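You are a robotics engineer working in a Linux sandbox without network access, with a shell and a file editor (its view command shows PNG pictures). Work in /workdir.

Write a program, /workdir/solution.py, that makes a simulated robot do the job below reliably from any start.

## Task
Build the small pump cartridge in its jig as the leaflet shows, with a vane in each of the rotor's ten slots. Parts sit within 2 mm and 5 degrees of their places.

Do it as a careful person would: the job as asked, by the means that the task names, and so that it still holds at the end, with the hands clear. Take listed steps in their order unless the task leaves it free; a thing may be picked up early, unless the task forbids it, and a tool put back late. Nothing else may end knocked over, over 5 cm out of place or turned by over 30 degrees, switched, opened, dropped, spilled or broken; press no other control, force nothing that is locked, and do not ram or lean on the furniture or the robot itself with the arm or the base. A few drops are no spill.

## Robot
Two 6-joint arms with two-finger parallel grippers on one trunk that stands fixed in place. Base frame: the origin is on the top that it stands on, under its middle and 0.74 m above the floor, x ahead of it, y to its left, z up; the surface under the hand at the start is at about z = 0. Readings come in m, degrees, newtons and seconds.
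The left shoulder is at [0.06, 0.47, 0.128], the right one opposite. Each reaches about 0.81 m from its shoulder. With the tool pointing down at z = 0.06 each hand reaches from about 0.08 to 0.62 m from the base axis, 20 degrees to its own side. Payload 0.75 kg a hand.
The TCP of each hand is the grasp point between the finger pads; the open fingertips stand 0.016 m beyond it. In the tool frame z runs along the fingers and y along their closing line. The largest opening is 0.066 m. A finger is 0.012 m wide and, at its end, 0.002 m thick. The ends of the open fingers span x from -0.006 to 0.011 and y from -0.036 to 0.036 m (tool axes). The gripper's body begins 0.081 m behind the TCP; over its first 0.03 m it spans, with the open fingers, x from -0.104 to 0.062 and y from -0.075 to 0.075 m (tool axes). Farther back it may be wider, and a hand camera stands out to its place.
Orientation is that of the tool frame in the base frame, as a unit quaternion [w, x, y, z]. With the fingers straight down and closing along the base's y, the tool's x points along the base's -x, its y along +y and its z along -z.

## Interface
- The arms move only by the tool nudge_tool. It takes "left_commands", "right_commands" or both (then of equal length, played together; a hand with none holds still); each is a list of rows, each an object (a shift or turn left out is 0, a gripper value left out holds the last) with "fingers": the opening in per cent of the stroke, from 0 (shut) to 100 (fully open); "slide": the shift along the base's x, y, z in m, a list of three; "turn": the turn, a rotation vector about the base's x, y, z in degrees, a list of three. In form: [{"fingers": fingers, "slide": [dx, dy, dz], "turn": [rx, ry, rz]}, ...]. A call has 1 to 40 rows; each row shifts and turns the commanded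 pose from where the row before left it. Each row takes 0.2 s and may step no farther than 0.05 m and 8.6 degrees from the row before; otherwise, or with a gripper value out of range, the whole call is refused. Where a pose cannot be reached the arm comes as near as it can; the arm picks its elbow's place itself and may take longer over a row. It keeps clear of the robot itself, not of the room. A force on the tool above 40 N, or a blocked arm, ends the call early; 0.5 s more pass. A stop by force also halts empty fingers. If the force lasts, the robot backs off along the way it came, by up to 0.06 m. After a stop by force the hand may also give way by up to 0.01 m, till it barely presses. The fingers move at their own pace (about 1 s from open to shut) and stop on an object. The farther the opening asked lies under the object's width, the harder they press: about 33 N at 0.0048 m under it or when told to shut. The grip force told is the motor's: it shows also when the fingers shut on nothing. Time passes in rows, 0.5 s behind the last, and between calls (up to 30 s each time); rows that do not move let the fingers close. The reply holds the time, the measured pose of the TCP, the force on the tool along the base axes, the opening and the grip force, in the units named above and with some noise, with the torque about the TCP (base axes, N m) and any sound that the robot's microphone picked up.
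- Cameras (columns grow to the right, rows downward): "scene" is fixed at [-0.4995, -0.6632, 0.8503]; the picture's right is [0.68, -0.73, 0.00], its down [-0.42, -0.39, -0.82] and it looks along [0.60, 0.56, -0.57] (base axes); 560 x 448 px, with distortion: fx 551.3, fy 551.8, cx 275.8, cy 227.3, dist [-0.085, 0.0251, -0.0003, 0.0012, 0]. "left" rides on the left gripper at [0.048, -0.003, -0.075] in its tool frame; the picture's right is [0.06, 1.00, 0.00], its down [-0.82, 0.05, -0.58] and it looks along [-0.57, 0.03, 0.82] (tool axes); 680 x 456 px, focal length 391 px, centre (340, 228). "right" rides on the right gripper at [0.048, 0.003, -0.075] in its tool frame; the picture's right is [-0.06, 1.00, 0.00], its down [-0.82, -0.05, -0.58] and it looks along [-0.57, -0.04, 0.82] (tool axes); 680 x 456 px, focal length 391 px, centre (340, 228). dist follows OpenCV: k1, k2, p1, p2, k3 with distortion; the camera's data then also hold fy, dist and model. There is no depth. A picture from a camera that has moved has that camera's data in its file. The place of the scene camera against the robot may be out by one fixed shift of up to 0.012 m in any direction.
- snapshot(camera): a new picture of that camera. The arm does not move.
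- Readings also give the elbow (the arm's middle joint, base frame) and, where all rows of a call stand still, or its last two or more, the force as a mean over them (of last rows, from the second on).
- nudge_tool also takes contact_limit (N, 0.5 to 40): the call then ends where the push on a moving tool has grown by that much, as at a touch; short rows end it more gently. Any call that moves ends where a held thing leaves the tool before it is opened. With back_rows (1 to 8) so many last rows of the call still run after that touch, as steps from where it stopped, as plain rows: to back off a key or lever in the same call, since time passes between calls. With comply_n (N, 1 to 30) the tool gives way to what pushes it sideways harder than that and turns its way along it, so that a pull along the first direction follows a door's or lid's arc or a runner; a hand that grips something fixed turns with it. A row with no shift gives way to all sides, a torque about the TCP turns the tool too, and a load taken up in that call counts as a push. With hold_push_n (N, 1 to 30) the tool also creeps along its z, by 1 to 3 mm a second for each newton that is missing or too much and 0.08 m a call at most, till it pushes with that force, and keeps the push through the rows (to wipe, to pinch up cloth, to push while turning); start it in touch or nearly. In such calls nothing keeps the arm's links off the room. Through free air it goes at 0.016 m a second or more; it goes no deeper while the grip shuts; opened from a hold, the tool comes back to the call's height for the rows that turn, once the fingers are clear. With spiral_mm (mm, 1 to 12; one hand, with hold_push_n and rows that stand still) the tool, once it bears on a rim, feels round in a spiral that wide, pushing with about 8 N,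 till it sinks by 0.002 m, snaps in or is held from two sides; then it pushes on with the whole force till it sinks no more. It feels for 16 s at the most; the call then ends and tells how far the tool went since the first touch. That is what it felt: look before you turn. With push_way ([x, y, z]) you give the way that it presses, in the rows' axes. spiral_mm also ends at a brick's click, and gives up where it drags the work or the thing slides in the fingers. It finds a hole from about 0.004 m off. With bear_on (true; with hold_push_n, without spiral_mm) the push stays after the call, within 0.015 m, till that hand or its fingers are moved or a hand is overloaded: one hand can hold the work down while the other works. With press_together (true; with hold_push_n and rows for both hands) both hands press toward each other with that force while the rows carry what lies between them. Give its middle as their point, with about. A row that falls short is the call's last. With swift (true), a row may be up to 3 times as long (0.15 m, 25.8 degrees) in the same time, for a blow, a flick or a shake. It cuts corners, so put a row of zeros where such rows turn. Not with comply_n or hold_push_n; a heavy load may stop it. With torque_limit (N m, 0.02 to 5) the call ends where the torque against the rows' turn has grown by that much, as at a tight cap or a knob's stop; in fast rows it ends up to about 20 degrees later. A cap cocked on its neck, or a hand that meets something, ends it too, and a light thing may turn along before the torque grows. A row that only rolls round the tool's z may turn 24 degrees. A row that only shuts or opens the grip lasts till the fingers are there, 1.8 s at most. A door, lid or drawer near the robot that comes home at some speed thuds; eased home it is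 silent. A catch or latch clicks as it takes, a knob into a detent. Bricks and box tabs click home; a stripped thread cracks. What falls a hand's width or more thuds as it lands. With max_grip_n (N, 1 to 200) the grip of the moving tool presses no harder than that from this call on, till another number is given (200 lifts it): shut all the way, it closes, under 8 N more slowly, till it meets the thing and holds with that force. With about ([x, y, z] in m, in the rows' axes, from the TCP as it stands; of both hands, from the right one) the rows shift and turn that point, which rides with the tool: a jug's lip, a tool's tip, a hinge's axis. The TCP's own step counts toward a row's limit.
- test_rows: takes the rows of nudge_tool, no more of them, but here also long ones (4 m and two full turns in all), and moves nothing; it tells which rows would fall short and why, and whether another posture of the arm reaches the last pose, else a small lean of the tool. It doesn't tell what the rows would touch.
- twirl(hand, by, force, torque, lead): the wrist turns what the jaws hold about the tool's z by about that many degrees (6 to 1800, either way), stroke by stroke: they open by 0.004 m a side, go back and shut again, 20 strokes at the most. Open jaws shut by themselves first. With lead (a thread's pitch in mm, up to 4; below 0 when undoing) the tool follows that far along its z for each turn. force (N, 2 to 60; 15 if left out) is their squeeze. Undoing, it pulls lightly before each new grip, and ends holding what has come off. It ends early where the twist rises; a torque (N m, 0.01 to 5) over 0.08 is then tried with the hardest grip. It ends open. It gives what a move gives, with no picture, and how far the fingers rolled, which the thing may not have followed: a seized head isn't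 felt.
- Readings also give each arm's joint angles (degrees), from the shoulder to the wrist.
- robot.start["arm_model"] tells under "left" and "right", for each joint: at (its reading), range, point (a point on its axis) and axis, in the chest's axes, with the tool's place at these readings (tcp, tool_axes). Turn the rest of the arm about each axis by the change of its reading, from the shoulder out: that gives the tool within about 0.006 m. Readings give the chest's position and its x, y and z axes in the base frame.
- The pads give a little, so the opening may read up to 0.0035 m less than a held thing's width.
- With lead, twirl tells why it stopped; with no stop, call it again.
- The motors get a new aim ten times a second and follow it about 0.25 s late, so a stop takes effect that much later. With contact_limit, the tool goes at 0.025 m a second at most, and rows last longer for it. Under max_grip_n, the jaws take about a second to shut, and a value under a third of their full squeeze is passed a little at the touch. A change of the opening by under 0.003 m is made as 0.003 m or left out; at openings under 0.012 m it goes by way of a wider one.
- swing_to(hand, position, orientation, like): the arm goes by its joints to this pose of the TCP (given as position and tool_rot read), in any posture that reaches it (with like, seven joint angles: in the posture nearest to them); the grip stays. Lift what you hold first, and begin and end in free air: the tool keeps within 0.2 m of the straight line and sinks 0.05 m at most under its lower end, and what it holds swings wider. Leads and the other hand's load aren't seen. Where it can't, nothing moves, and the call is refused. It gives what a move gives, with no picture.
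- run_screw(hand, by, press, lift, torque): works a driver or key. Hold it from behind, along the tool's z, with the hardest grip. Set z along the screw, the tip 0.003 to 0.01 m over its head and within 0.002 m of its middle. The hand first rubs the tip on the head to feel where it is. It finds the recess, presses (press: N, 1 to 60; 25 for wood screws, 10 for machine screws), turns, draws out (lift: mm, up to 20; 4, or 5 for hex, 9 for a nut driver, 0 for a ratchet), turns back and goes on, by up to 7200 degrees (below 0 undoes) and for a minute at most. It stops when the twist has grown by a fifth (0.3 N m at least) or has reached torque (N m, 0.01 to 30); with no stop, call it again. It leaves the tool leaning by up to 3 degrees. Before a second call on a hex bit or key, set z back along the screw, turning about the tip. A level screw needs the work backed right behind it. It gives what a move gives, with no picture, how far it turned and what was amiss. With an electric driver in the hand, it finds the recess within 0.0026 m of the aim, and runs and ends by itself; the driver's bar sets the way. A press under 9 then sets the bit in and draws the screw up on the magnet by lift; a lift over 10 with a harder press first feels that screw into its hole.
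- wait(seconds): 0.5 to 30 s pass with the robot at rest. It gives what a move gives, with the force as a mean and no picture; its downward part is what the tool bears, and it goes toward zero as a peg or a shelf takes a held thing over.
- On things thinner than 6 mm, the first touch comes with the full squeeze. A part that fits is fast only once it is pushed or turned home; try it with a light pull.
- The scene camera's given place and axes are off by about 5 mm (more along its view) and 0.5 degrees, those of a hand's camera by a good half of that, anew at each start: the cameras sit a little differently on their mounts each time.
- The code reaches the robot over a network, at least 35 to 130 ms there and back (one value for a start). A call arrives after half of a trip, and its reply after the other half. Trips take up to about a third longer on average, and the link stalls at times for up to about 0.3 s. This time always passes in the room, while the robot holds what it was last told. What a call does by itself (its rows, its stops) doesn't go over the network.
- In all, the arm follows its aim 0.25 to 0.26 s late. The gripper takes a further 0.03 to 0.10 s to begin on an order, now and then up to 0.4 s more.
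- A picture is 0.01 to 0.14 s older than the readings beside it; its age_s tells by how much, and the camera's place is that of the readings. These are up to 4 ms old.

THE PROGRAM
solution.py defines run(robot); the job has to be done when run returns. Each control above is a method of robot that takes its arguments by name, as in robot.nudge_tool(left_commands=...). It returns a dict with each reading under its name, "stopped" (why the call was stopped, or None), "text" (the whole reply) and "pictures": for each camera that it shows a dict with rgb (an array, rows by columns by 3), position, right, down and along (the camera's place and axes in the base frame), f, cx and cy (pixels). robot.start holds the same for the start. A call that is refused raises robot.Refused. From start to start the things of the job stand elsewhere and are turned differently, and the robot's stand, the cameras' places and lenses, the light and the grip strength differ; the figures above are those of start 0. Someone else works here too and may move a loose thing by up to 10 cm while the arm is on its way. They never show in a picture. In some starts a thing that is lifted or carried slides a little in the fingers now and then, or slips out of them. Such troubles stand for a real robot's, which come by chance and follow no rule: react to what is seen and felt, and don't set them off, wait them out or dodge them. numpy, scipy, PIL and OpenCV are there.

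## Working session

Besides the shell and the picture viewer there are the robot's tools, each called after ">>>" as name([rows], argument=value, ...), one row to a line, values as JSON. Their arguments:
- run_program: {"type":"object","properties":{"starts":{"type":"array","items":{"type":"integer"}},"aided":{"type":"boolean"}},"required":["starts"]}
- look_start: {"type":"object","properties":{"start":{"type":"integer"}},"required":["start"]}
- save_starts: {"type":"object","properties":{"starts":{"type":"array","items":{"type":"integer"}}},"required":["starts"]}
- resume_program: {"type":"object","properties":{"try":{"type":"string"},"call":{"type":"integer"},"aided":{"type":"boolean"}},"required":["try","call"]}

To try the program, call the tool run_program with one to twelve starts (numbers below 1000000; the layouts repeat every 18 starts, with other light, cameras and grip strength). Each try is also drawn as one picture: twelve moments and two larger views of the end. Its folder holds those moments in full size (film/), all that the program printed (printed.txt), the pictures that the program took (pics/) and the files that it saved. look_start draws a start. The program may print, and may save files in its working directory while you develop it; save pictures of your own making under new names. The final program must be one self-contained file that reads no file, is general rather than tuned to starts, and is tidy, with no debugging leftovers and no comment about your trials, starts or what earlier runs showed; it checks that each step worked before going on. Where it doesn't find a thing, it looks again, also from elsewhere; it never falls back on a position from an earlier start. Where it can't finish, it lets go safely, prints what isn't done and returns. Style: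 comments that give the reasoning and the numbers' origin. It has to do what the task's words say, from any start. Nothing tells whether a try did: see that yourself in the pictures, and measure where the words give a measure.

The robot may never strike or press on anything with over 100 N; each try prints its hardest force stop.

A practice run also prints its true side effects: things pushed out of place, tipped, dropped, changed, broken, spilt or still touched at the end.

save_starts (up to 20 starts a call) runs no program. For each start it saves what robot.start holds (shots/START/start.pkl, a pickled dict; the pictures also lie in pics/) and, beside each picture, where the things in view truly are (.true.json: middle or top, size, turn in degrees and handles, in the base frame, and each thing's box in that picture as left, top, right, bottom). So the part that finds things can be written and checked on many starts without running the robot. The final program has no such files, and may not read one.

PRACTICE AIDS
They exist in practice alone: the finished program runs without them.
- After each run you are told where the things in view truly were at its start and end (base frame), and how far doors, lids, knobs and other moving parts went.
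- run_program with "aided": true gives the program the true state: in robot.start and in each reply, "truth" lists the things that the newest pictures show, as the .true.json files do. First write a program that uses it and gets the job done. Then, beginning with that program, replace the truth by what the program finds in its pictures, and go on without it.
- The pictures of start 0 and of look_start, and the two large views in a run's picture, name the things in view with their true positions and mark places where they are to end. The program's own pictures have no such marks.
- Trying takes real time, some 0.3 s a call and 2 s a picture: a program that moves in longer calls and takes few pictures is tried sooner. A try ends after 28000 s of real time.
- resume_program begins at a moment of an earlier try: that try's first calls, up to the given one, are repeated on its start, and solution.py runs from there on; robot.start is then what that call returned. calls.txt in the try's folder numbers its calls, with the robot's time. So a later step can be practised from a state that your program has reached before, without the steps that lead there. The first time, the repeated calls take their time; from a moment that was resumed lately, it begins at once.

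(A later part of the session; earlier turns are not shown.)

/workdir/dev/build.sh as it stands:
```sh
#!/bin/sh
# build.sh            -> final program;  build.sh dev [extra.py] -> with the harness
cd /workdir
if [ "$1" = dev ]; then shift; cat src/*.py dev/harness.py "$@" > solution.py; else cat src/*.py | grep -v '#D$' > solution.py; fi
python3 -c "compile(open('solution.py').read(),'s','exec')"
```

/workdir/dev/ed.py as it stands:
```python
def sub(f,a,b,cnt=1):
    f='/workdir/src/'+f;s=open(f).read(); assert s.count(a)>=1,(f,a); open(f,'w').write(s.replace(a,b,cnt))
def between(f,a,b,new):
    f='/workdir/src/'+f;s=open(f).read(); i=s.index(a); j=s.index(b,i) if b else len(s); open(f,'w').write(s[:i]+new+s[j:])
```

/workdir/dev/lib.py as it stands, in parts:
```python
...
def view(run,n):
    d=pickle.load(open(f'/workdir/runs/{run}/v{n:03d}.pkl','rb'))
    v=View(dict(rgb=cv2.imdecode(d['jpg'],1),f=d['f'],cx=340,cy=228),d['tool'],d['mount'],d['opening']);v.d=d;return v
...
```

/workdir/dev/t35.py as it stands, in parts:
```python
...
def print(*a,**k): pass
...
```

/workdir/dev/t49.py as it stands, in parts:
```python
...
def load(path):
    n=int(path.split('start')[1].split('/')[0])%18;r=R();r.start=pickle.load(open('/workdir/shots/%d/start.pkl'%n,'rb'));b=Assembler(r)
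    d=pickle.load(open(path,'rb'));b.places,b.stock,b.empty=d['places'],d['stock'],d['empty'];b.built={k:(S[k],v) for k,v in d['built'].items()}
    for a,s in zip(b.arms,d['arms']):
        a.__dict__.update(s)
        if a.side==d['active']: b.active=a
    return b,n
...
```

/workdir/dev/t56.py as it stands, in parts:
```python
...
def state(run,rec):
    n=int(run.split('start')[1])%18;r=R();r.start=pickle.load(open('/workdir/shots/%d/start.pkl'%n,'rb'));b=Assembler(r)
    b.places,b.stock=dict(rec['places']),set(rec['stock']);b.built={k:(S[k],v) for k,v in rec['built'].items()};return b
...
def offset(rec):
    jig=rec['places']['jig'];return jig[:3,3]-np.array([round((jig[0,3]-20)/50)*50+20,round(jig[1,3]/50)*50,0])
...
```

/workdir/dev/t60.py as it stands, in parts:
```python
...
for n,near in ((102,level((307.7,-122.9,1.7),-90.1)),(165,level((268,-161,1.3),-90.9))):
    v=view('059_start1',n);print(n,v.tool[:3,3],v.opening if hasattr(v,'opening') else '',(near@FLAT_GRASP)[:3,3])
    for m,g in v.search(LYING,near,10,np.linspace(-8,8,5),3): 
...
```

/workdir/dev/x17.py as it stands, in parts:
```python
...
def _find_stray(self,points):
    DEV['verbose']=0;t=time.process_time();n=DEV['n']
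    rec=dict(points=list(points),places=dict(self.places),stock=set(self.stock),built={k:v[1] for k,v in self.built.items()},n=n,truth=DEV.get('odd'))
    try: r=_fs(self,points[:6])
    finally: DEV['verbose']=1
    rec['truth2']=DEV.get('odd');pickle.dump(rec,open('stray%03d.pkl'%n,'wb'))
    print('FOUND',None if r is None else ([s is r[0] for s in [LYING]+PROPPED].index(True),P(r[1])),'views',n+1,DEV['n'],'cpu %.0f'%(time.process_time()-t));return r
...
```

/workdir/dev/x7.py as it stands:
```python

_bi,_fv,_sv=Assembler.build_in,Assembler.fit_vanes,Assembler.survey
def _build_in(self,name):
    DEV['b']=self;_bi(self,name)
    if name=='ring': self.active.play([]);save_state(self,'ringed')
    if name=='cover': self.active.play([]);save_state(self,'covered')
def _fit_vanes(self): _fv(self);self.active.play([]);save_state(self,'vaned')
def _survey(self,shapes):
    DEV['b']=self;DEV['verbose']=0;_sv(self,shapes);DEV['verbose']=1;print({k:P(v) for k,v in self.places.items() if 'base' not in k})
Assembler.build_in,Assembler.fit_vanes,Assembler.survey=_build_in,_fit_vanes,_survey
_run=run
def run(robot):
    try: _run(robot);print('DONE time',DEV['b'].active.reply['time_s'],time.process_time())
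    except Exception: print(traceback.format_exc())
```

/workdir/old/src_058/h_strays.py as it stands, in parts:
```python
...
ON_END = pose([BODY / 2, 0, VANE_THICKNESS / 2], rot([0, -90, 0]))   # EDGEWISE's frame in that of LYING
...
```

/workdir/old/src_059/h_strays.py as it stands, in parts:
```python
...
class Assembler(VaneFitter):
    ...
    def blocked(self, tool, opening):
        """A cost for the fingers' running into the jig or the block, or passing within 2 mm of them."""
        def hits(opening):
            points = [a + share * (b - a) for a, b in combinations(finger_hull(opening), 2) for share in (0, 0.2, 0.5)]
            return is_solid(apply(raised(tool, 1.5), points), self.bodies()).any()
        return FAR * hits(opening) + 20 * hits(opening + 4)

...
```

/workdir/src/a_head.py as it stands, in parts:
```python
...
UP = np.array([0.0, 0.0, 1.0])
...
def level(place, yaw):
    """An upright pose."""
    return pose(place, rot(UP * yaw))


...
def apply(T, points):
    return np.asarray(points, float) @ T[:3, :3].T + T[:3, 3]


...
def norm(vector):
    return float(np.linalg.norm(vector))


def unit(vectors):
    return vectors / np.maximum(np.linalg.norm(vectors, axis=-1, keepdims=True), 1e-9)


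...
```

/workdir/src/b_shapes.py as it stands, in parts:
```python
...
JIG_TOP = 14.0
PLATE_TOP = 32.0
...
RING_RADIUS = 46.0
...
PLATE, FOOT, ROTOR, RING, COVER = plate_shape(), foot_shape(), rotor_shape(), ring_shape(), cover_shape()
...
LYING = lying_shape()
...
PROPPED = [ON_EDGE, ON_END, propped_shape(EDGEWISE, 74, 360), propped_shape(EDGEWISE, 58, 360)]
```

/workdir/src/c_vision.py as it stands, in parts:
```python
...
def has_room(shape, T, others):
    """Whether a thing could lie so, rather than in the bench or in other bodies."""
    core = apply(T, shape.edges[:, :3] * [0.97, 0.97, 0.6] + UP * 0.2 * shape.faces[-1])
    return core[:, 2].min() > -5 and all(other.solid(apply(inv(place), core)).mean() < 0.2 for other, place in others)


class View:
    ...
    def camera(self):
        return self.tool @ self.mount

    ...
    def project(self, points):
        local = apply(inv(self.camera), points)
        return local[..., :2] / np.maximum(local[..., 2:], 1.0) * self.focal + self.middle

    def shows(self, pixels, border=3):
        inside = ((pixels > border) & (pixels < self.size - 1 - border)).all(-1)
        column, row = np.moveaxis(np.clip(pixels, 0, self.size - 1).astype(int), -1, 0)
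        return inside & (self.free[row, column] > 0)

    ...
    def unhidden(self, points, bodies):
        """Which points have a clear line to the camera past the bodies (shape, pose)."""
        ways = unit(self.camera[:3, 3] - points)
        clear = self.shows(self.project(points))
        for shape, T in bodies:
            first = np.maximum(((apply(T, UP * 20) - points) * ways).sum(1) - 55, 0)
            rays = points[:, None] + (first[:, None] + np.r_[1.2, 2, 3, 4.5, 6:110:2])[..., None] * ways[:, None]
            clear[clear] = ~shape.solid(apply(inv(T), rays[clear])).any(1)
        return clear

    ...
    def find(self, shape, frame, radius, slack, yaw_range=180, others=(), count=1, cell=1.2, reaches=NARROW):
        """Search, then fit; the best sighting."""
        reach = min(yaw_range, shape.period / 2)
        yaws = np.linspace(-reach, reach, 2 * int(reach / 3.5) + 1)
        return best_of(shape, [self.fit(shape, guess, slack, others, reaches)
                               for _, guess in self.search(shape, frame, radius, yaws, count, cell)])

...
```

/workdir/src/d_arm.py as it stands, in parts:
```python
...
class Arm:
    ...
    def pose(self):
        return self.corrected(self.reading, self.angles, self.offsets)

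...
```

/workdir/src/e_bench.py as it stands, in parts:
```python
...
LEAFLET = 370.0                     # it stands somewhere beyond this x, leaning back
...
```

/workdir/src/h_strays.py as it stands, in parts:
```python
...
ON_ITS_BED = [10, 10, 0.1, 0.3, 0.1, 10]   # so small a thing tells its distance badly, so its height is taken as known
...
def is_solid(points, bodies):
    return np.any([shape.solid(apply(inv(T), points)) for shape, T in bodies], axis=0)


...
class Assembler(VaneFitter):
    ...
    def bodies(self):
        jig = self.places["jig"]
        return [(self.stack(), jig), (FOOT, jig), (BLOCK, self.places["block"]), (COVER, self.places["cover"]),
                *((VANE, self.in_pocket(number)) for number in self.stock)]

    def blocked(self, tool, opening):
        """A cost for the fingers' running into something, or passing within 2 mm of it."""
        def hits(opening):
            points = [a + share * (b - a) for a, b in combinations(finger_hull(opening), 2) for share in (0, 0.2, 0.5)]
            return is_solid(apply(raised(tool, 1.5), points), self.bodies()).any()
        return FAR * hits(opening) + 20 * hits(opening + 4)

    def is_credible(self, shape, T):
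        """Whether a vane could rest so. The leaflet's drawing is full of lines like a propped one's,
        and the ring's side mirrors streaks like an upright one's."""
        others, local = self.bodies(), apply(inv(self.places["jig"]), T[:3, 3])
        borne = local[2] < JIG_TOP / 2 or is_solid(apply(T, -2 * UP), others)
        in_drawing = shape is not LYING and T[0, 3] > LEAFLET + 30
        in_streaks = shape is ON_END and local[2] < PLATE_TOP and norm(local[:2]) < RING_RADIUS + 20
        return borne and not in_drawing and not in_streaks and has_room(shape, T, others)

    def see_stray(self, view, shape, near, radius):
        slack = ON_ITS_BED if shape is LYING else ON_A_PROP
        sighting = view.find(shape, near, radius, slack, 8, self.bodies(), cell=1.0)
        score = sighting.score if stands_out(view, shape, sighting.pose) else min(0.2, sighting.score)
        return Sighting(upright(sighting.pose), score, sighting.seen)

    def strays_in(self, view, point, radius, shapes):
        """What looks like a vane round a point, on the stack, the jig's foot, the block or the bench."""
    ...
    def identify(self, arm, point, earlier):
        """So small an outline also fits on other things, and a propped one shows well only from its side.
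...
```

```bash
cd /workdir/dev && cat > e.py <<'E'
from ed import *
sub('c_vision.py','''        ways = unit(self.camera[:3, 3] - points)
        clear = self.shows(self.project(points))
        for shape, T in bodies:
            first = np.maximum(((apply(T, UP * 20) - points) * ways).sum(1) - 55, 0)
            rays = points[:, None] + (first[:, None] + np.r_[1.2, 2, 3, 4.5, 6:110:2])[..., None] * ways[:, None]
''','''        lengths = np.linalg.norm(self.camera[:3, 3] - points, axis=1, keepdims=True)
        ways = (self.camera[:3, 3] - points) / lengths
        clear = self.shows(self.project(points))
        for shape, T in bodies:
            first = np.maximum(((apply(T, UP * 20) - points) * ways).sum(1, keepdims=True) - 55, 0)
            steps = np.minimum(first + np.r_[1.2, 2, 3, 4.5, 6:110:2], lengths)
            rays = points[:, None] + steps[..., None] * ways[:, None]
''')
E
python3 e.py; cat > t61.py <<'E'
from t56 import *
# replays the recorded identify() calls of run 059 on their own views
import builtins
def job(a):
    run,p,ns=a;rec=pickle.load(open(p,'rb'));b=state(run,rec);off=offset(rec);T=[np.array(t[0]) for t in rec.get('truth2') or []];out=[]
    for n in ns:
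        v=view(run,n);ray=v.camera[:3,:3]@unit(np.array([0,-.2,1]));point=v.camera[:3,3]+ray*(b.places['jig'][2,3]+15-v.camera[2,3])/ray[2]
        for s in b.strays_in(v,point,45,[LYING]+PROPPED):
            d=min([norm((s.pose[:3,3]-off-t)[:2]) for t in T],default=999)
            out.append((n,[x is s.shape for x in [LYING]+PROPPED].index(True),np.round(s.pose[:3,3]).tolist(),round(s.score,2),'TRUE' if d<16 else ''))
    return run,ns,out
J=[('059_start0',158,[160,161]),('059_start12',116,[123,124,125]),('059_start12',144,[163,164]),('059_start12',180,[193,194,195]),('059_start7',194,[211,212]),('059_start12',99,[102,103]),('059_start0',178,[187]),('059_start9',134,[149,150]),('059_start7',179,[180,181]),('059_start7',112,[113,114])]
J=[(r,'/workdir/runs/%s/stray%03d.pkl'%(r,n),ns) for r,n,ns in J]
with mp.Pool(2) as pool:
    for r in pool.map(job,J,1): print(r[0],r[1]);[print('   ',o) for o in r[2]]
rec=pickle.load(open('/workdir/runs/059_start1/stray097.pkl','rb'));b=state('059_start1',rec)
print(view('059_start1',102).find(LYING,level((307.7,-122.9,1.7),-90.1),10,ON_ITS_BED,8,b.bodies(),3)[1:])
E
time python3 t61.py
```

```text
059_start0 [160, 161]
059_start12 [123, 124, 125]
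    (123, 0, [374.0, 109.0, 0.0], 0.51, '')
    (123, 3, [387.0, 120.0, 0.0], 0.52, '')
059_start12 [163, 164]
    (164, 3, [301.0, 197.0, 14.0], 0.42, '')
059_start12 [193, 194, 195]
    (193, 0, [398.0, 106.0, 1.0], 0.55, '')
    (193, 3, [386.0, 120.0, 1.0], 0.51, '')
    (194, 2, [356.0, 79.0, 15.0], 0.43, '')
    (194, 2, [356.0, 80.0, 15.0], 0.43, '')
    (195, 2, [380.0, 108.0, 15.0], 0.42, '')
059_start7 [211, 212]
    (212, 1, [301.0, 197.0, 14.0], 0.44, '')
    (212, 1, [300.0, 197.0, 15.0], 0.43, '')
    (212, 3, [299.0, 197.0, 13.0], 0.45, '')
    (212, 3, [297.0, 197.0, 15.0], 0.45, '')
059_start12 [102, 103]
    (102, 0, [226.0, -201.0, 0.0], 0.45, '')
    (102, 1, [222.0, -170.0, 14.0], 0.56, '')
    (102, 1, [222.0, -168.0, 16.0], 0.51, '')
    (102, 1, [220.0, -191.0, 0.0], 0.63, '')
    (102, 2, [227.0, -151.0, 14.0], 0.59, 'TRUE')
    (102, 2, [227.0, -149.0, 15.0], 0.55, 'TRUE')
    (102, 2, [226.0, -171.0, 0.0], 0.58, '')
    (102, 2, [222.0, -176.0, 0.0], 0.43, '')
    (102, 3, [226.0, -169.0, 14.0], 0.5, '')
    (102, 3, [226.0, -167.0, 16.0], 0.46, '')
    (102, 3, [224.0, -188.0, 0.0], 0.52, '')
    (102, 4, [226.0, -159.0, 14.0], 0.55, 'TRUE')
    (102, 4, [226.0, -158.0, 16.0], 0.52, 'TRUE')
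    (103, 0, [243.0, -125.0, 16.0], 0.48, '')
    (103, 1, [251.0, -141.0, 0.0], 0.44, '')
    (103, 2, [229.0, -146.0, 14.0], 0.77, 'TRUE')
    (103, 2, [228.0, -148.0, 15.0], 0.72, 'TRUE')
    (103, 2, [272.0, -105.0, 0.0], 0.48, '')
    (103, 2, [256.0, -130.0, 0.0], 0.43, '')
    (103, 3, [238.0, -131.0, 14.0], 0.61, '')
    (103, 3, [237.0, -133.0, 16.0], 0.59, '')
    (103, 3, [230.0, -144.0, 16.0], 0.53, 'TRUE')
    (103, 4, [232.0, -140.0, 14.0], 0.7, 'TRUE')
    (103, 4, [232.0, -141.0, 16.0], 0.66, 'TRUE')
059_start0 [187]
    (187, 1, [326.0, -67.0, 4.0], 0.45, 'TRUE')
059_start9 [149, 150]
    (149, 1, [334.0, -66.0, 0.0], 0.51, 'TRUE')
    (149, 2, [330.0, -59.0, 0.0], 0.46, 'TRUE')
    (150, 1, [334.0, -65.0, 0.0], 0.75, 'TRUE')
059_start7 [180, 181]
    (180, 0, [228.0, 148.0, 67.0], 0.44, '')
    (180, 2, [246.0, 118.0, 67.0], 0.55, '')
    (181, 1, [228.0, 101.0, 16.0], 0.42, '')
    (181, 3, [246.0, 113.0, 67.0], 0.43, '')
059_start7 [113, 114]
    (113, 2, [241.0, 121.0, 67.0], 0.54, '')
    (114, 1, [282.0, 106.0, 67.0], 0.44, '')
(0.6358104533729222, 122)
real	0m27.372s
user	0m48.526s
sys	0m0.415s
```

```bash
cd /workdir/dev && cat > e.py <<'E'
from ed import *
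f='h_strays.py'
sub(f,''', (COVER, self.places["cover"]),
''',''',
''')
sub(f,'''running into something, or passing within 2 mm of it''','''running into the jig or the block, or passing within 2 mm of them''')
between(f,'    def is_credible(','    def see_stray','''    def is_credible(self, shape, T):
        """Whether a vane could rest so. The leaflet's drawing and the loose cover are full of lines
        like a propped one's, and the ring's side mirrors streaks like an upright one's."""
        others, height = self.bodies(), (T - self.places["jig"])[2, 3]
        by_jig, by_cover = (norm((T - self.places[name])[:2, 3]) < RING_RADIUS + 20 for name in ("jig", "cover"))
        mimicked = (shape is not LYING and (by_cover and not by_jig or T[0, 3] > LEAFLET + 30)
                    or shape is ON_END and by_jig and height < PLATE_TOP)
        borne = height < JIG_TOP / 2 or is_solid(apply(T, -2 * UP), others)
        return borne and not mimicked and has_room(shape, T, others)

''')
E
python3 e.py; python3 t61.py | grep -v TRUE | head -24; cd ..; cat src/f_parts.py
```

```text
059_start0 [160, 161]
059_start12 [123, 124, 125]
    (123, 0, [386.0, 120.0, 0.0], 0.43, '')
059_start12 [163, 164]
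    (164, 3, [301.0, 197.0, 14.0], 0.42, '')
059_start12 [193, 194, 195]
    (193, 0, [387.0, 120.0, 1.0], 0.43, '')
059_start7 [211, 212]
    (212, 1, [301.0, 197.0, 14.0], 0.44, '')
    (212, 1, [300.0, 197.0, 15.0], 0.43, '')
    (212, 3, [299.0, 197.0, 13.0], 0.45, '')
    (212, 3, [297.0, 197.0, 15.0], 0.45, '')
059_start12 [102, 103]
    (102, 0, [226.0, -201.0, 0.0], 0.45, '')
    (102, 1, [222.0, -170.0, 14.0], 0.56, '')
    (102, 1, [222.0, -168.0, 16.0], 0.51, '')
    (102, 1, [220.0, -191.0, 0.0], 0.63, '')
    (102, 2, [226.0, -171.0, 0.0], 0.58, '')
    (102, 2, [222.0, -176.0, 0.0], 0.43, '')
    (102, 3, [226.0, -169.0, 14.0], 0.5, '')
    (102, 3, [226.0, -167.0, 16.0], 0.46, '')
    (102, 3, [224.0, -188.0, 0.0], 0.52, '')
    (103, 0, [243.0, -125.0, 16.0], 0.48, '')
    (103, 1, [251.0, -141.0, 0.0], 0.44, '')


# ---------------------------------------------------------------- putting one thing into another

PUSH = 7.0      # how far the command goes below a rim; the arm presses with about 1 N for each mm
HOVER = 35.0    # height of the fingertips above a thing for the last look before it is gripped
IN_HAND = [2, 2, 2, 3, 3, 3]
# The pins' chamfers catch a hole from 1.2 mm off, so spots 1.5 mm apart leave no gap.
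SPOTS = [np.zeros(2)] + [polar(1.5, angle)[:2] for angle in range(0, 360, 60)]


def grasp_at(point, depth, yaw, lean):
    """The tool pose that has the pads reach depth below a point on a thing's top."""
    axes = pointing_down(yaw, lean)
    return pose(point - UP * depth / 2 - axes @ (FINGERTIP - UP * depth / 2), axes)


def reach_for(arm, goal, back, tolerance):
    """Brings the open fingers down on both sides of a thing, from the shift back."""
    arm.come_down(pose(back) @ goal, 0.9)
    arm.come_down(goal, tolerance, tries=4)
    print('at grasp', twist_to(goal, arm.pose))  #D
    if arm.pose[2, 3] > goal[2, 3] + 3:
        arm.shunned.append(goal)
        raise Trouble("the fingers do not get down beside it")


def see_held(view, shape, held):
    """A held thing's pose in the tool frame. It may have slid along the pads or turned between them.
    In a weak grip the ring pries them apart: it droops, or a pin under it tips it up."""
    side = np.sign(held[1, 3])
    best = Sighting(None, 0.0, 0)
    for droop, down, turn in product((0, 7, -7) if shape is RING else (0,), (0, 4, 8), (0, 8, -8, 16, -16)):
        slid = raised(view.tool @ pose(axes=rot([side * droop, turn, 0])) @ held, -down)
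        best = max(best, view.fit(shape, slid, IN_HAND, reaches=WIDE), key=lambda s: s.score)
        if best.score > GOOD:
            break
    if best.score < FAIR:
        raise Trouble("it does not sit in the fingers as it should")
    print('held', twist_to(np.eye(4), inv(view.tool @ held) @ best.pose))  #D
    return inv(view.tool) @ best.pose


def touch_down(arm, goal):
    """Lines up just above the pose at which a held thing meets its hole, and pushes lightly past it."""
    arm.come_down(raised(goal, 3), 0.6)
    print('  entry', twist_to(goal, arm.pose))  #D
    arm.creep(twist_to(arm.pose, raised(goal, -PUSH)), step=1.5)


def feel_in(arm, rim, held, depth):
    """Lowers a held part to the pose rim, where it meets the pins or the shaft, and on to a depth.
    Each move scatters by about 0.6 mm, so where it stays on them it is slid round under a light push."""
    touch_down(arm, rim @ inv(held))
    command = -PUSH
    for spot in np.repeat(SPOTS, 3, axis=0):
        miss = apply(rim, (*spot, 0)) - (arm.pose @ held)[:3, 3]
        print('  feel', spot, twist_to(np.eye(4), inv(rim) @ arm.pose @ held), arm.force)  #D
        if miss[2] > depth:
            break
        way = np.r_[miss[:2] * min(1.0, 1.5 / norm(miss[:2])), 0, 0, 0, 0] * (norm(miss[:2]) > 0.35)
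        way += arm.slack(way)
        way[2] = min(0.0, -miss[2] - PUSH - command)
        command += way[2]
        count = int(max(norm(way[:2]) / 0.6, -way[2] / 1.5)) + 1
        arm.play([way / count] * count)


def has_entered(T):
    """Whether a part, posed against the rim, is below it at both pins. Heights are good to 2 mm."""
    return apply(T, [(x, y, 0) for x, y in PIN_HOLES])[:, 2].max() < -3.5


def sink(arm, height, push=2 * PUSH, command=np.inf):
    """Lets the tool down to a height, or until it bears on something with about push newtons, and
    returns how far it stays above. A slight rocking keeps a close fit from wedging."""
    command = min(command, arm.pose[2, 3])
    for attempt in range(8):
        left = arm.pose[2, 3] - height
        print('  sink', round(left, 1), round(command - height, 1), PT(arm.pose), arm.force)  #D
        way = min(left, push, command - arm.pose[2, 3] + push)
        if left < 1 or way < 1:
            break
        count = int(way / 1.5) + 1
        rocking = [np.r_[0, 0, 0, polar(0.6 * (attempt > 1), 90 * row)] for row in range(4 * (count // 4))]
        rocking += [np.zeros(6)] * (count % 4)
        arm.play([np.r_[-UP * way / count, 0, 0, 0] + rock for rock in rocking])
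        command -= way
    return arm.pose[2, 3] - height


def lower(arm, height, push=2 * PUSH):
    """Sinks from any height, however great."""
    while arm.pose[2, 3] > height + 30 and sink(arm, arm.pose[2, 3] - 25, push) < 10:
        pass
    sink(arm, height, push)


def swivel(arm, frame, turn):
    """Turns the hand about a frame's upright axis. Friction holds it back, so that takes several goes."""
    goal = frame @ level((0, 0, 0), turn) @ inv(frame) @ arm.pose
    for _ in range(5):
        arm.creep(twist_to(arm.pose, goal) * [1, 1, 0, 0, 0, 1], step=1.5)
        print('turned', twist_to(goal, arm.pose), arm.force)  #D
        if abs(twist_to(arm.pose, goal)[5]) < 0.5:
            break


# ---------------------------------------------------------------- rotor, ring and cover

# built: how it looks in its place; top, width: of what is gripped; depth: how far the fingertips
# reach below that top; opening: of the fingers before; seat: the height of its underside when built
# in; entry: the height at which it first meets the jig; release: how far above its seat it is let
# go (the finger in the ring's bore cannot pass the rotor); reach: how far out an arm can lift it
Part = namedtuple("Part", "shape built top width depth opening seat entry release reach")
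PARTS = {"rotor": Part(ROTOR, ROTOR, BODY, 62.0, 18.0, STROKE, PLATE_TOP, SHAFT_TOP - 2, -0.5, 520.0),
         "ring": Part(RING, FILLED_RING, BODY, 12.9, 16.0, 30.0, PLATE_TOP, PIN_TOP, 18.0, 487.0),
         "cover": Part(COVER, COVER, BOSS_TOP, 36.6, 11.0, 52.0, STACK_TOP, PIN_TOP, -0.5, 530.0)}
# turn: of the part on the plate; clearing: where it is set down instead, to be taken anew from there
Plan = namedtuple("Plan", "cost arm grasp turn clearing", defaults=(np.inf, None, None, None, None))
CLEARINGS = [np.array([x, y, 0.0]) for x, y in product(range(140, 341, 40), range(-320, 321, 40))]


def grasps_for(part, steepest):
    """Ways to hold a part, in its own frame. Rotor and boss are held across; the ring is too wide
    for that and is held by its wall. The tool may lean about the line along which it closes."""
    leans = [0] + [sign * lean for lean in (10, 18, 25, 32, 40, 48, 55, 62) if lean <= steepest for sign in (1, -1)]
    for lean, yaw in product(leans, range(0, 360, 15)):
        if part.shape is not RING:
            yield grasp_at(UP * part.top, part.depth, yaw, lean), 0.5 * abs(lean)
            continue
        for side in (-90, 90):
            way = polar(1, yaw + side)
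            wall = (RING_RADIUS + cam_radius(yaw + side)) / 2
            yield grasp_at(UP * part.top + way * wall, part.depth, yaw, lean), 0.5 * abs(lean) + 6 * abs(way[0])


class Builder(Bench):
    """Puts the large parts on the plate."""

    def __init__(self, robot):
        super().__init__(robot)
        self.built = {}     # name: the part's shape and its pose on the plate

    def stack(self, without=()):
        """The plate with what is built on it."""
        return combined([(PLATE, np.eye(4))] + [body for name, body in self.built.items() if name not in without])

    def ready(self, arm):
        self.use(arm)
        if arm.jig is None:
            self.calibrate(arm, self.stack() if self.built else JIG)

    def see_jig(self, view, others=(), loaded=False):
        """Renews the jig's place from a view, if that shows it well. The rotor may have turned, so
        it is left out as soon as the ring gives enough edges. Past a large part too little of the
        jig shows to tell its distance, so its height and tilt are then taken as known."""
        shape, jig = self.stack(["rotor"] if "ring" in self.built else []), upright(self.active.jig)
        slack = [3, 3, 0.15, 0.15, 0.15, 0.7] if loaded else [5, 5, 4, 0.7, 0.7, 1.5]
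        if len(view.outline(shape, jig, others)[0]) < 60:
            return False
        sighting = view.fit(shape, jig, slack, others, WIDE)
        if sighting.score < GOOD:
            sighting = max(sighting, view.find(shape, jig, 20, slack, 7 if loaded else 16, others, count=3),
                           key=lambda s: s.score)
        if sighting.score < FAIR or sighting.seen < 50:
            return False
        self.places["jig"] = sighting.pose
        if not loaded:
            self.active.jig = sighting.pose
        return True

    def lifting_cost(self, arm, part, tool, ignoring=()):
        """How awkward it is to hold a part at a pose of the tool, and to lift it from there."""
        ignoring = [part.shape.name, *ignoring]
        cost = self.cost(arm, tool, part.opening, ignoring)
        if cost < np.inf:
            cost += arm.strain(at_height(tool, TRAVEL_HEIGHT), part.reach)
            cost += self.crowding(backed(tool, part.depth + HOVER), part.opening, ignoring) / 2
        return cost

    def plan_direct(self, part, place):
        """The best arm, grasp and turn for taking a part from a place to the jig. The ring's lean
        stays small enough for the camera to see its top while it is held."""
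        best, jig = Plan(), self.places["jig"]
        for arm in self.arms:
            if norm(place[:2, 3] - arm.chain.shoulder[:2]) > 700:
                continue
            for grasp, cost in grasps_for(part, 32 if part.shape is RING else 48):
                cost += (arm is not self.active) * 5
                if cost < best.cost:
                    cost += self.lifting_cost(arm, part, place @ grasp)
                for turn in np.arange(90 if part.shape is ROTOR else 0, 450, part.shape.period):
                    if cost >= best.cost:
                        break
                    goal = jig @ level(UP * part.seat, turn) @ grasp
                    if part.shape is ROTOR and abs((inv(jig) @ goal)[0, 1]) > 0.6:
                        continue    # the fingers would come down on the pins
                    total = cost + self.lifting_cost(arm, part, goal, ["jig"])
                    if total < best.cost:
                        best = Plan(total, arm, grasp, turn)
        return best

    def plan_detour(self, part, place):
        """The best way of taking a part from a place to a clear one, from which an arm can bring it to the jig."""
        def effort(arm, point, ignoring=()):
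            return min(self.lifting_cost(arm, part, grasp_at(point + UP * part.top, 0, yaw, -20), ignoring)
                       for yaw in range(0, 360, 45))
        # A ring that hangs on a pin comes free only if it is taken at its low side.
        ways = [(cost + 8 * place[2, :2] @ grasp[:2, 3] + self.lifting_cost(arm, part, place @ grasp), arm, grasp)
                for arm in self.arms if norm(place[:2, 3] - arm.chain.shoulder[:2]) < 750
                for grasp, cost in grasps_for(part, 62)]
        cost, arm, grasp = min(ways, key=lambda way: way[0], default=Plan()[:3])
        builders = [(effort(other, apply(self.places["jig"], UP * part.seat), ["jig"]), other) for other in self.arms]
        best = Plan()
        for point in CLEARINGS:
            # 95 mm keep the part clear of the jig's foot and the block's corners too.
            if cost < np.inf and min(self.gaps([point], [part.shape.name])) > 95:
                onward = min((at_jig + effort(other, point) for at_jig, other in builders if at_jig < FAR), default=FAR)
                for turn in (0, -30, 30, -60, 60):
                    clearing = level(point + UP * self.places["jig"][2, 3], yaw_of(place) + turn)
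                    total = cost + (self.lifting_cost(arm, part, clearing @ grasp) + onward) / 5
                    if total < best.cost:
                        best = Plan(total, arm, grasp, None, clearing)
        return best

    def plan(self, part):
        """Straight to the jig; from a very awkward place, or from where it lies askew on the jig,
        by way of a handier one."""
        place = self.places[part.shape.name]
        if place[2, 3] > JIG_TOP:
            return self.plan_detour(part, place)
        direct = self.plan_direct(part, place)
        detour = self.plan_detour(part, place) if direct.cost > AWKWARD else Plan()
        if detour.arm and max(detour.cost, self.plan_direct(part, detour.clearing).cost) < direct.cost - 15:
            return detour
        return direct

    def take(self, part):
        """Finds a part and grips it. Returns the plan and the part's pose in the tool frame."""
        shape = part.shape
        arm = self.plan(part).arm or self.active
        self.ready(arm)
        self.locate(arm, shape, [(self.stack(), self.places["jig"])])
        plan = self.plan(part)
        arm = plan.arm
        if arm is None:
            raise Trouble("it is out of reach")
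        self.ready(arm)
        print('PLAN', shape.name, plan.cost, arm.side, plan.turn, None if plan.clearing is None else P(plan.clearing), 'lean', np.degrees(np.arcsin(-plan.grasp[2, 0])))  #D
        view = arm.look_from(backed(self.places[shape.name] @ plan.grasp, part.depth + HOVER), part.opening)
        sighting = view.find(shape, self.places[shape.name], 15, ROUGH, 5, [(self.stack(), self.places["jig"])])
        if sighting.score < FAIR:
            raise Trouble("it is no longer where it was")
        reach_for(arm, sighting.pose @ plan.grasp, sighting.pose[:3, 2] * (part.depth + 5), 1.5)
        arm.take_hold(part.width)
        return plan, inv(arm.pose) @ sighting.pose

    def put(self, part, plan, held):
        """Carries the held part to the jig and lowers it to its seat."""
        arm, shape = plan.arm, part.shape

        def seat(height):
            return self.places["jig"] @ level(UP * height, plan.turn)

        def blindness(T):
            """The part hides the jig from right above it, so the jig is first seen from beside."""
            seen = view.foreseen(T).outline(self.stack(), self.places["jig"], [(shape, T @ held)])[0]
            return (self.cost(arm, T, ignoring=[shape.name]) + arm.strain(T, part.reach) - min(len(seen), 200) / 2
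                    + 0.5 * norm(((T @ held) - seat(0))[:2, 3]))

        def look():
            nonlocal held
            view = arm.look()
            held = see_held(view, shape, held)
            return self.see_jig(view, [(shape, view.tool @ held)], loaded=True)

        def goes_in():
            """It may give way in the fingers, so only a look tells whether it has followed the hand down."""
            nonlocal held
            feel_in(arm, seat(part.entry), held, min(10.0, 0.7 * (part.entry - part.seat)))
            held = see_held(arm.look(), shape, held)
            print('REACHED', P(inv(seat(part.entry)) @ arm.pose @ held))  #D
            if has_entered(inv(seat(part.entry)) @ arm.pose @ held):
                return True
            # Lifted as it is, a part that hangs askew on one pin would lock; so it is set level on the way.
            arm.creep(twist_to(arm.pose, seat(part.entry + 12) @ inv(held)), step=1.5)
            return False
        view = arm.look()
        asides = sorted((nudged(seat(PIN_TOP + 25) @ inv(held), np.r_[polar(far, angle), 0, 0, 0])
                         for far in (45, 70, 100) for angle in range(0, 360, 30)), key=blindness)
        arm.lift(45)
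        for aside in asides[:5]:
            try:
                arm.travel(aside)
                seen = look()
                arm.go(seat(PIN_TOP + 22) @ inv(held), speed=15)
                arm.come_down(seat(part.entry + 10) @ inv(held), 1.5, tries=2)
                if (look() or seen) and goes_in():
                    # Pushed at one side, the ring may bind on the pins; let go, it slides on by itself.
                    sink(arm, (seat(part.seat + part.release) @ inv(held))[2, 3], PUSH if shape is RING else 2 * PUSH)
                    return
            except Halt:
                arm.play([])
            arm.lift(PIN_TOP + 20 - (arm.pose @ held)[2, 3])
        raise Trouble("it does not go in")

    def poise(self, arm, point, hindrance=lambda tool: 0):
        """Brings the shut fingertips just above a point, and returns the pose in which they touch it."""
        goal = min((grasp_at(point, 0, yaw, lean) for lean in (0, -20) for yaw in range(0, 360, 30)),
                   key=lambda T: self.cost(arm, T, 0, ["jig"]) + hindrance(T))
        arm.travel(raised(goal, 25), opening=0.0)
        arm.come_down(raised(goal, 4), 1.0)
        return goal

    def press(self, arm, point, height):
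        """Pushes down from above a point until the fingertips are at a height."""
        sink(arm, self.poise(arm, point)[2, 3] + height - point[2])
        arm.lift(45)

    def sits(self, part):
        """Looks whether a part sits in its place. One that hangs on the way there is pressed down."""
        arm, name, presses = self.active, part.shape.name, 0
        self.ready(arm)
        for view in self.views_of(arm, apply(arm.jig, UP * STACK_TOP), (170, 190, 170, 210)):
            jig = upright(arm.jig)
            sighting = best_of(part.built, [
                view.find(part.built, jig @ pose(UP * height), 8, [3, 3, 5, 2, 2, 10],
                          18 if part.shape is ROTOR else 7, [(self.stack(), jig)])
                for height in np.arange(part.seat, part.entry + 1, 7)])
            if sighting.score < FAIR:
                continue
            found = inv(jig) @ sighting.pose
            print('SEATED', name, P(found), sighting.score)  #D
            if found[2, 3] < part.seat + 3 and tilt_of(found) < 4:
                self.built[name] = part.built, level(UP * part.seat, yaw_of(found) if part.shape is ROTOR else 0)
                self.see_jig(view)
                return True
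            if presses == 2 or not has_entered(raised(found, -part.entry)):
                break
            radius = {"rotor": 16, "ring": 40, "cover": 14}[name]
            point = max(apply(sighting.pose, [[0, y, part.top] for y in (-radius, radius)]), key=lambda p: p[2])
            self.press(arm, point, jig[2, 3] + part.seat + part.top - 3)
            presses += 1
        return False

    def set_down(self, arm, goal):
        """Sets a held thing down at a pose of the tool, or failing that where the hand is."""
        try:
            arm.travel(raised(goal, 30))
            arm.come_down(raised(goal, 15), 0.6)
        finally:
            if arm.holding:
                lower(arm, goal[2, 3] - 2)

    def attempt(self, part):
        """One go at bringing a part to the jig. Its place is noted wherever it leaves the hand."""
        plan, held = self.take(part)
        arm, source = plan.arm, plan.arm.pose
        try:
            if plan.clearing is None:
                self.put(part, plan, held)
            else:
                arm.lift(45)
                self.set_down(arm, plan.clearing @ plan.grasp)
        except Trouble:
            if arm.holding:
                arm.shunned.append(source)
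                self.set_down(arm, source)
            raise
        finally:
            self.places[part.shape.name] = at_height(upright(arm.pose @ held), 0)

    def build_in(self, name):
        """Goes on until the part is seen in its place; even one that has slipped may have got there."""
        for _ in range(12):
            with tolerating(f"The {name}"):
                self.attempt(PARTS[name])
            with tolerating(f"The {name}"):
                self.active.let_go(45)
                if norm((self.places[name] - self.places["jig"])[:2, 3]) < 80 and self.sits(PARTS[name]):
                    del self.places[name]
                    return
                self.ready(self.active)   # a part that missed its place may have taken the plate round
                any(map(self.see_jig, self.views_of(self.active, apply(self.active.jig, UP * PLATE_TOP), (200, 220))))
        raise Trouble(f"the {name} could not be built in")

    def turn_stack(self, arm, turn):
        """Turns the plate with all that is on it, by the cover's boss."""
        cover = PARTS["cover"]
        grasps = [(pose(UP * cover.seat) @ grasp, cost) for grasp, cost in grasps_for(cover, 48)]
        grasp = min(grasps, key=lambda pair: pair[1] + self.cost(arm, arm.jig @ pair[0], cover.opening, ["jig"]))[0]
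        self.see_jig(arm.look_from(backed(arm.jig @ grasp, cover.depth + HOVER), cover.opening))
        reach_for(arm, arm.jig @ grasp, UP * (cover.depth + 5), 1.0)
        arm.take_hold(cover.width)
        swivel(arm, arm.jig, turn)
        arm.jig = self.places["jig"] = arm.jig @ level((0, 0, 0), turn)

    def square_up(self):
        """The plate turns freely in its jig, and a part that goes onto the pins may take it round
        by some degrees. From 2 degrees on it is turned back."""
        arm = self.active
        for view in self.views_of(arm, apply(arm.jig, UP * PLATE_TOP), (200, 220) * 4):
            if not self.see_jig(view):
                continue
            foot = view.find(FOOT, arm.jig, 3, [1, 1, 1, 0.3, 0.3, 10], 45, [(self.stack(), arm.jig)])
            if foot.score > FAIR and foot.seen >= 30:
                turn = yaw_of(inv(arm.jig) @ foot.pose)
                print('SQUARE', round(turn, 1))  #D
                if abs(turn) < 2:
                    return
                with tolerating("The plate"):
                    self.turn_stack(arm, turn)
                arm.let_go(45)
        raise Trouble("the plate is not seen to stand square in its jig")
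```

```bash
cd /workdir && sed -i 's/points\[:6\]/points/' dev/x17.py && cp -r src old/src_060 && sh dev/build.sh dev dev/x7.py dev/x17.py
```

```text
(no output)
```

>>> run_program(starts=[2,4,8,11], aided=true)

```text
start 2: the program ran to its end; ended at 2166 s after 1187 calls; force stops 0; side effects: none; picture: runs/060_start2/film.png
truly, at the start (base frame, m): slotted rotor middle [0.063, 0.178, 0.017], turned 92.0 degrees; small cam ring middle [0.438, 0.478, 0.017], turned 107.0 degrees; inlet cover middle [0.279, 0.34, 0.014], turned -89.0 degrees; small vane middle [0.29, 0.046, 0.021], turned -1.0 degrees; small vane middle [0.289, 0.016, 0.021], turned -1.0 degrees; small vane middle [0.289, -0.014, 0.021], turned -1.0 degrees; small vane middle [0.288, -0.044, 0.021], turned -1.0 degrees; small vane middle [0.287, -0.074, 0.021], turned -1.0 degrees; small vane middle [0.328, 0.045, 0.021], turned -1.0 degrees; small vane middle [0.327, 0.015, 0.021], turned -1.0 degrees; small vane middle [0.327, -0.015, 0.021], turned -1.0 degrees; small vane middle [0.326, -0.045, 0.021], turned -1.0 degrees; small vane middle [0.325, -0.075, 0.021], turned -1.0 degrees; vane block middle [0.308, -0.015, 0.008], turned -91.0 degrees; outlet plate middle [0.27, 0.15, 0.041], turned -90.0 degrees; leaflet middle [0.525, 0.127, 0.133], turned -105.0 degrees
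truly, at the end (base frame, m): small cam ring middle [0.27, 0.15, 0.049], turned 90.0 degrees; inlet cover middle [0.27, 0.15, 0.08], turned -91.0 degrees; outlet plate middle [0.27, 0.15, 0.041], turned -90.0 degrees; leaflet middle [0.505, 0.218, 0.133], turned -117.0 degrees; box of nitrile gloves middle [0.62, -0.38, 0.033], turned -98.0 degrees; vane block middle [0.277, -0.004, 0.008], turned -74.0 degrees

start 4: the program ran to its end; ended at 1789 s after 946 calls; force stops 0; side effects: none; picture: runs/060_start4/film.png
truly, at the start (base frame, m): slotted rotor middle [0.412, -0.072, 0.017], turned -142.0 degrees; small cam ring middle [0.237, 0.174, 0.017], turned 100.0 degrees; inlet cover middle [0.396, 0.193, 0.014], turned -159.0 degrees; small vane middle [0.153, -0.16, 0.021], turned 28.0 degrees; small vane middle [0.167, -0.186, 0.021], turned 28.0 degrees; small vane middle [0.181, -0.213, 0.021], turned 28.0 degrees; small vane middle [0.195, -0.239, 0.021], turned 28.0 degrees; small vane middle [0.187, -0.142, 0.021], turned 28.0 degrees; small vane middle [0.201, -0.168, 0.021], turned 28.0 degrees; small vane middle [0.215, -0.195, 0.021], turned 28.0 degrees; small vane middle [0.229, -0.221, 0.021], turned 28.0 degrees; small vane middle [0.243, -0.248, 0.021], turned 28.0 degrees; lid middle [0.62, 0.56, 0.153], turned -80.0 degrees; penetrating oil can middle [0.62, 0.56, 0.081], turned -80.0 degrees; vane block middle [0.198, -0.204, 0.008], turned -62.0 degrees; leaflet middle [0.589, -0.092, 0.133], turned -90.0 degrees
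truly, at the end (base frame, m): small cam ring middle [0.27, 0.0, 0.049], turned 90.0 degrees; inlet cover middle [0.27, 0.0, 0.08], turned 90.0 degrees; vane block middle [0.202, -0.201, 0.008], turned -61.0 degrees; lid middle [0.62, 0.56, 0.153], turned -80.0 degrees; box of nitrile gloves middle [0.62, -0.53, 0.033], turned -98.0 degrees; penetrating oil can middle [0.62, 0.56, 0.081], turned -80.0 degrees; outlet plate middle [0.27, 0.0, 0.041], turned -90.0 degrees

start 8: the program ran to its end; ended at 1644 s after 932 calls; force stops 0; side effects: none; picture: runs/060_start8/film.png
truly, at the start (base frame, m): slotted rotor middle [0.301, 0.16, 0.017], turned -8.0 degrees; small cam ring middle [0.135, 0.329, 0.017], turned -84.0 degrees; inlet cover middle [0.41, 0.244, 0.014], turned -157.0 degrees; small vane middle [0.175, -0.076, 0.021], turned -32.0 degrees; small vane middle [0.159, -0.102, 0.021], turned -32.0 degrees; small vane middle [0.144, -0.127, 0.021], turned -32.0 degrees; small vane middle [0.112, -0.178, 0.021], turned -32.0 degrees; small vane middle [0.192, -0.121, 0.021], turned -32.0 degrees; small vane middle [0.176, -0.147, 0.021], turned -32.0 degrees; small vane middle [0.16, -0.173, 0.021], turned -32.0 degrees; small vane middle [0.145, -0.198, 0.021], turned -32.0 degrees; outlet plate middle [0.27, 0.05, 0.041], turned -90.0 degrees; box of nitrile gloves middle [0.62, -0.48, 0.033], turned -98.0 degrees; vane block middle [0.16, -0.137, 0.008], turned -122.0 degrees; leaflet middle [0.534, -0.099, 0.133], turned -103.0 degrees
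truly, at the end (base frame, m): small cam ring middle [0.27, 0.05, 0.049], turned -90.0 degrees; inlet cover middle [0.27, 0.05, 0.08], turned 90.0 degrees; vane block middle [0.158, -0.139, 0.008], turned -123.0 degrees; outlet plate middle [0.27, 0.05, 0.041], turned -90.0 degrees; box of nitrile gloves middle [0.62, -0.48, 0.033], turned -98.0 degrees; leaflet middle [0.534, -0.099, 0.133], turned -103.0 degrees; lid middle [0.62, 0.61, 0.153], turned -80.0 degrees

start 11: the program ran to its end; ended at 1145 s after 574 calls; force stops 0; side effects: none; picture: runs/060_start11/film.png
truly, at the start (base frame, m): slotted rotor middle [0.195, 0.345, 0.017], turned -82.0 degrees; small cam ring middle [0.302, 0.509, 0.017], turned 72.0 degrees; inlet cover middle [0.417, 0.143, 0.014], turned 173.0 degrees; small vane middle [0.219, 0.046, 0.021], turned -3.0 degrees; small vane middle [0.218, 0.016, 0.021], turned -3.0 degrees; small vane middle [0.216, -0.014, 0.021], turned -3.0 degrees; small vane middle [0.214, -0.044, 0.021], turned -3.0 degrees; small vane middle [0.213, -0.073, 0.021], turned -3.0 degrees; small vane middle [0.257, 0.044, 0.021], turned -3.0 degrees; small vane middle [0.256, 0.014, 0.021], turned -3.0 degrees; small vane middle [0.254, -0.016, 0.021], turned -3.0 degrees; small vane middle [0.252, -0.046, 0.021], turned -3.0 degrees; small vane middle [0.251, -0.076, 0.021], turned -3.0 degrees; vane block middle [0.235, -0.015, 0.008], turned -93.0 degrees; outlet plate middle [0.27, 0.15, 0.041], turned -90.0 degrees; leaflet middle [0.586, 0.065, 0.133], turned -89.0 degrees
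truly, at the end (base frame, m): slotted rotor middle [0.27, 0.15, 0.049], turned 51.0 degrees; small cam ring middle [0.27, 0.15, 0.049], turned -90.0 degrees; inlet cover middle [0.417, 0.143, 0.014], turned 173.0 degrees; small vane middle [0.245, 0.159, 0.049], turned -21.0 degrees; small vane middle [0.269, 0.123, 0.049], turned -94.0 degrees; small vane middle [0.286, 0.177, 0.068], turned 89.0 degrees; small vane middle [0.215, -0.04, 0.021], turned -3.0 degrees; small vane middle [0.213, -0.07, 0.021], turned -3.0 degrees; small vane middle [0.253, 0.129, 0.049], turned 51.0 degrees; small vane middle [0.244, 0.143, 0.049], turned 15.0 degrees; small vane middle [0.256, 0.172, 0.049], turned -55.0 degrees; small vane middle [0.253, -0.042, 0.021], turned -3.0 degrees; small vane middle [0.251, -0.073, 0.021], turned -3.0 degrees; outlet plate middle [0.27, 0.15, 0.041], turned -90.0 degrees; box of nitrile gloves middle [0.62, -0.38, 0.033], turned -98.0 degrees; vane block middle [0.235, -0.011, 0.008], turned -93.0 degrees
```

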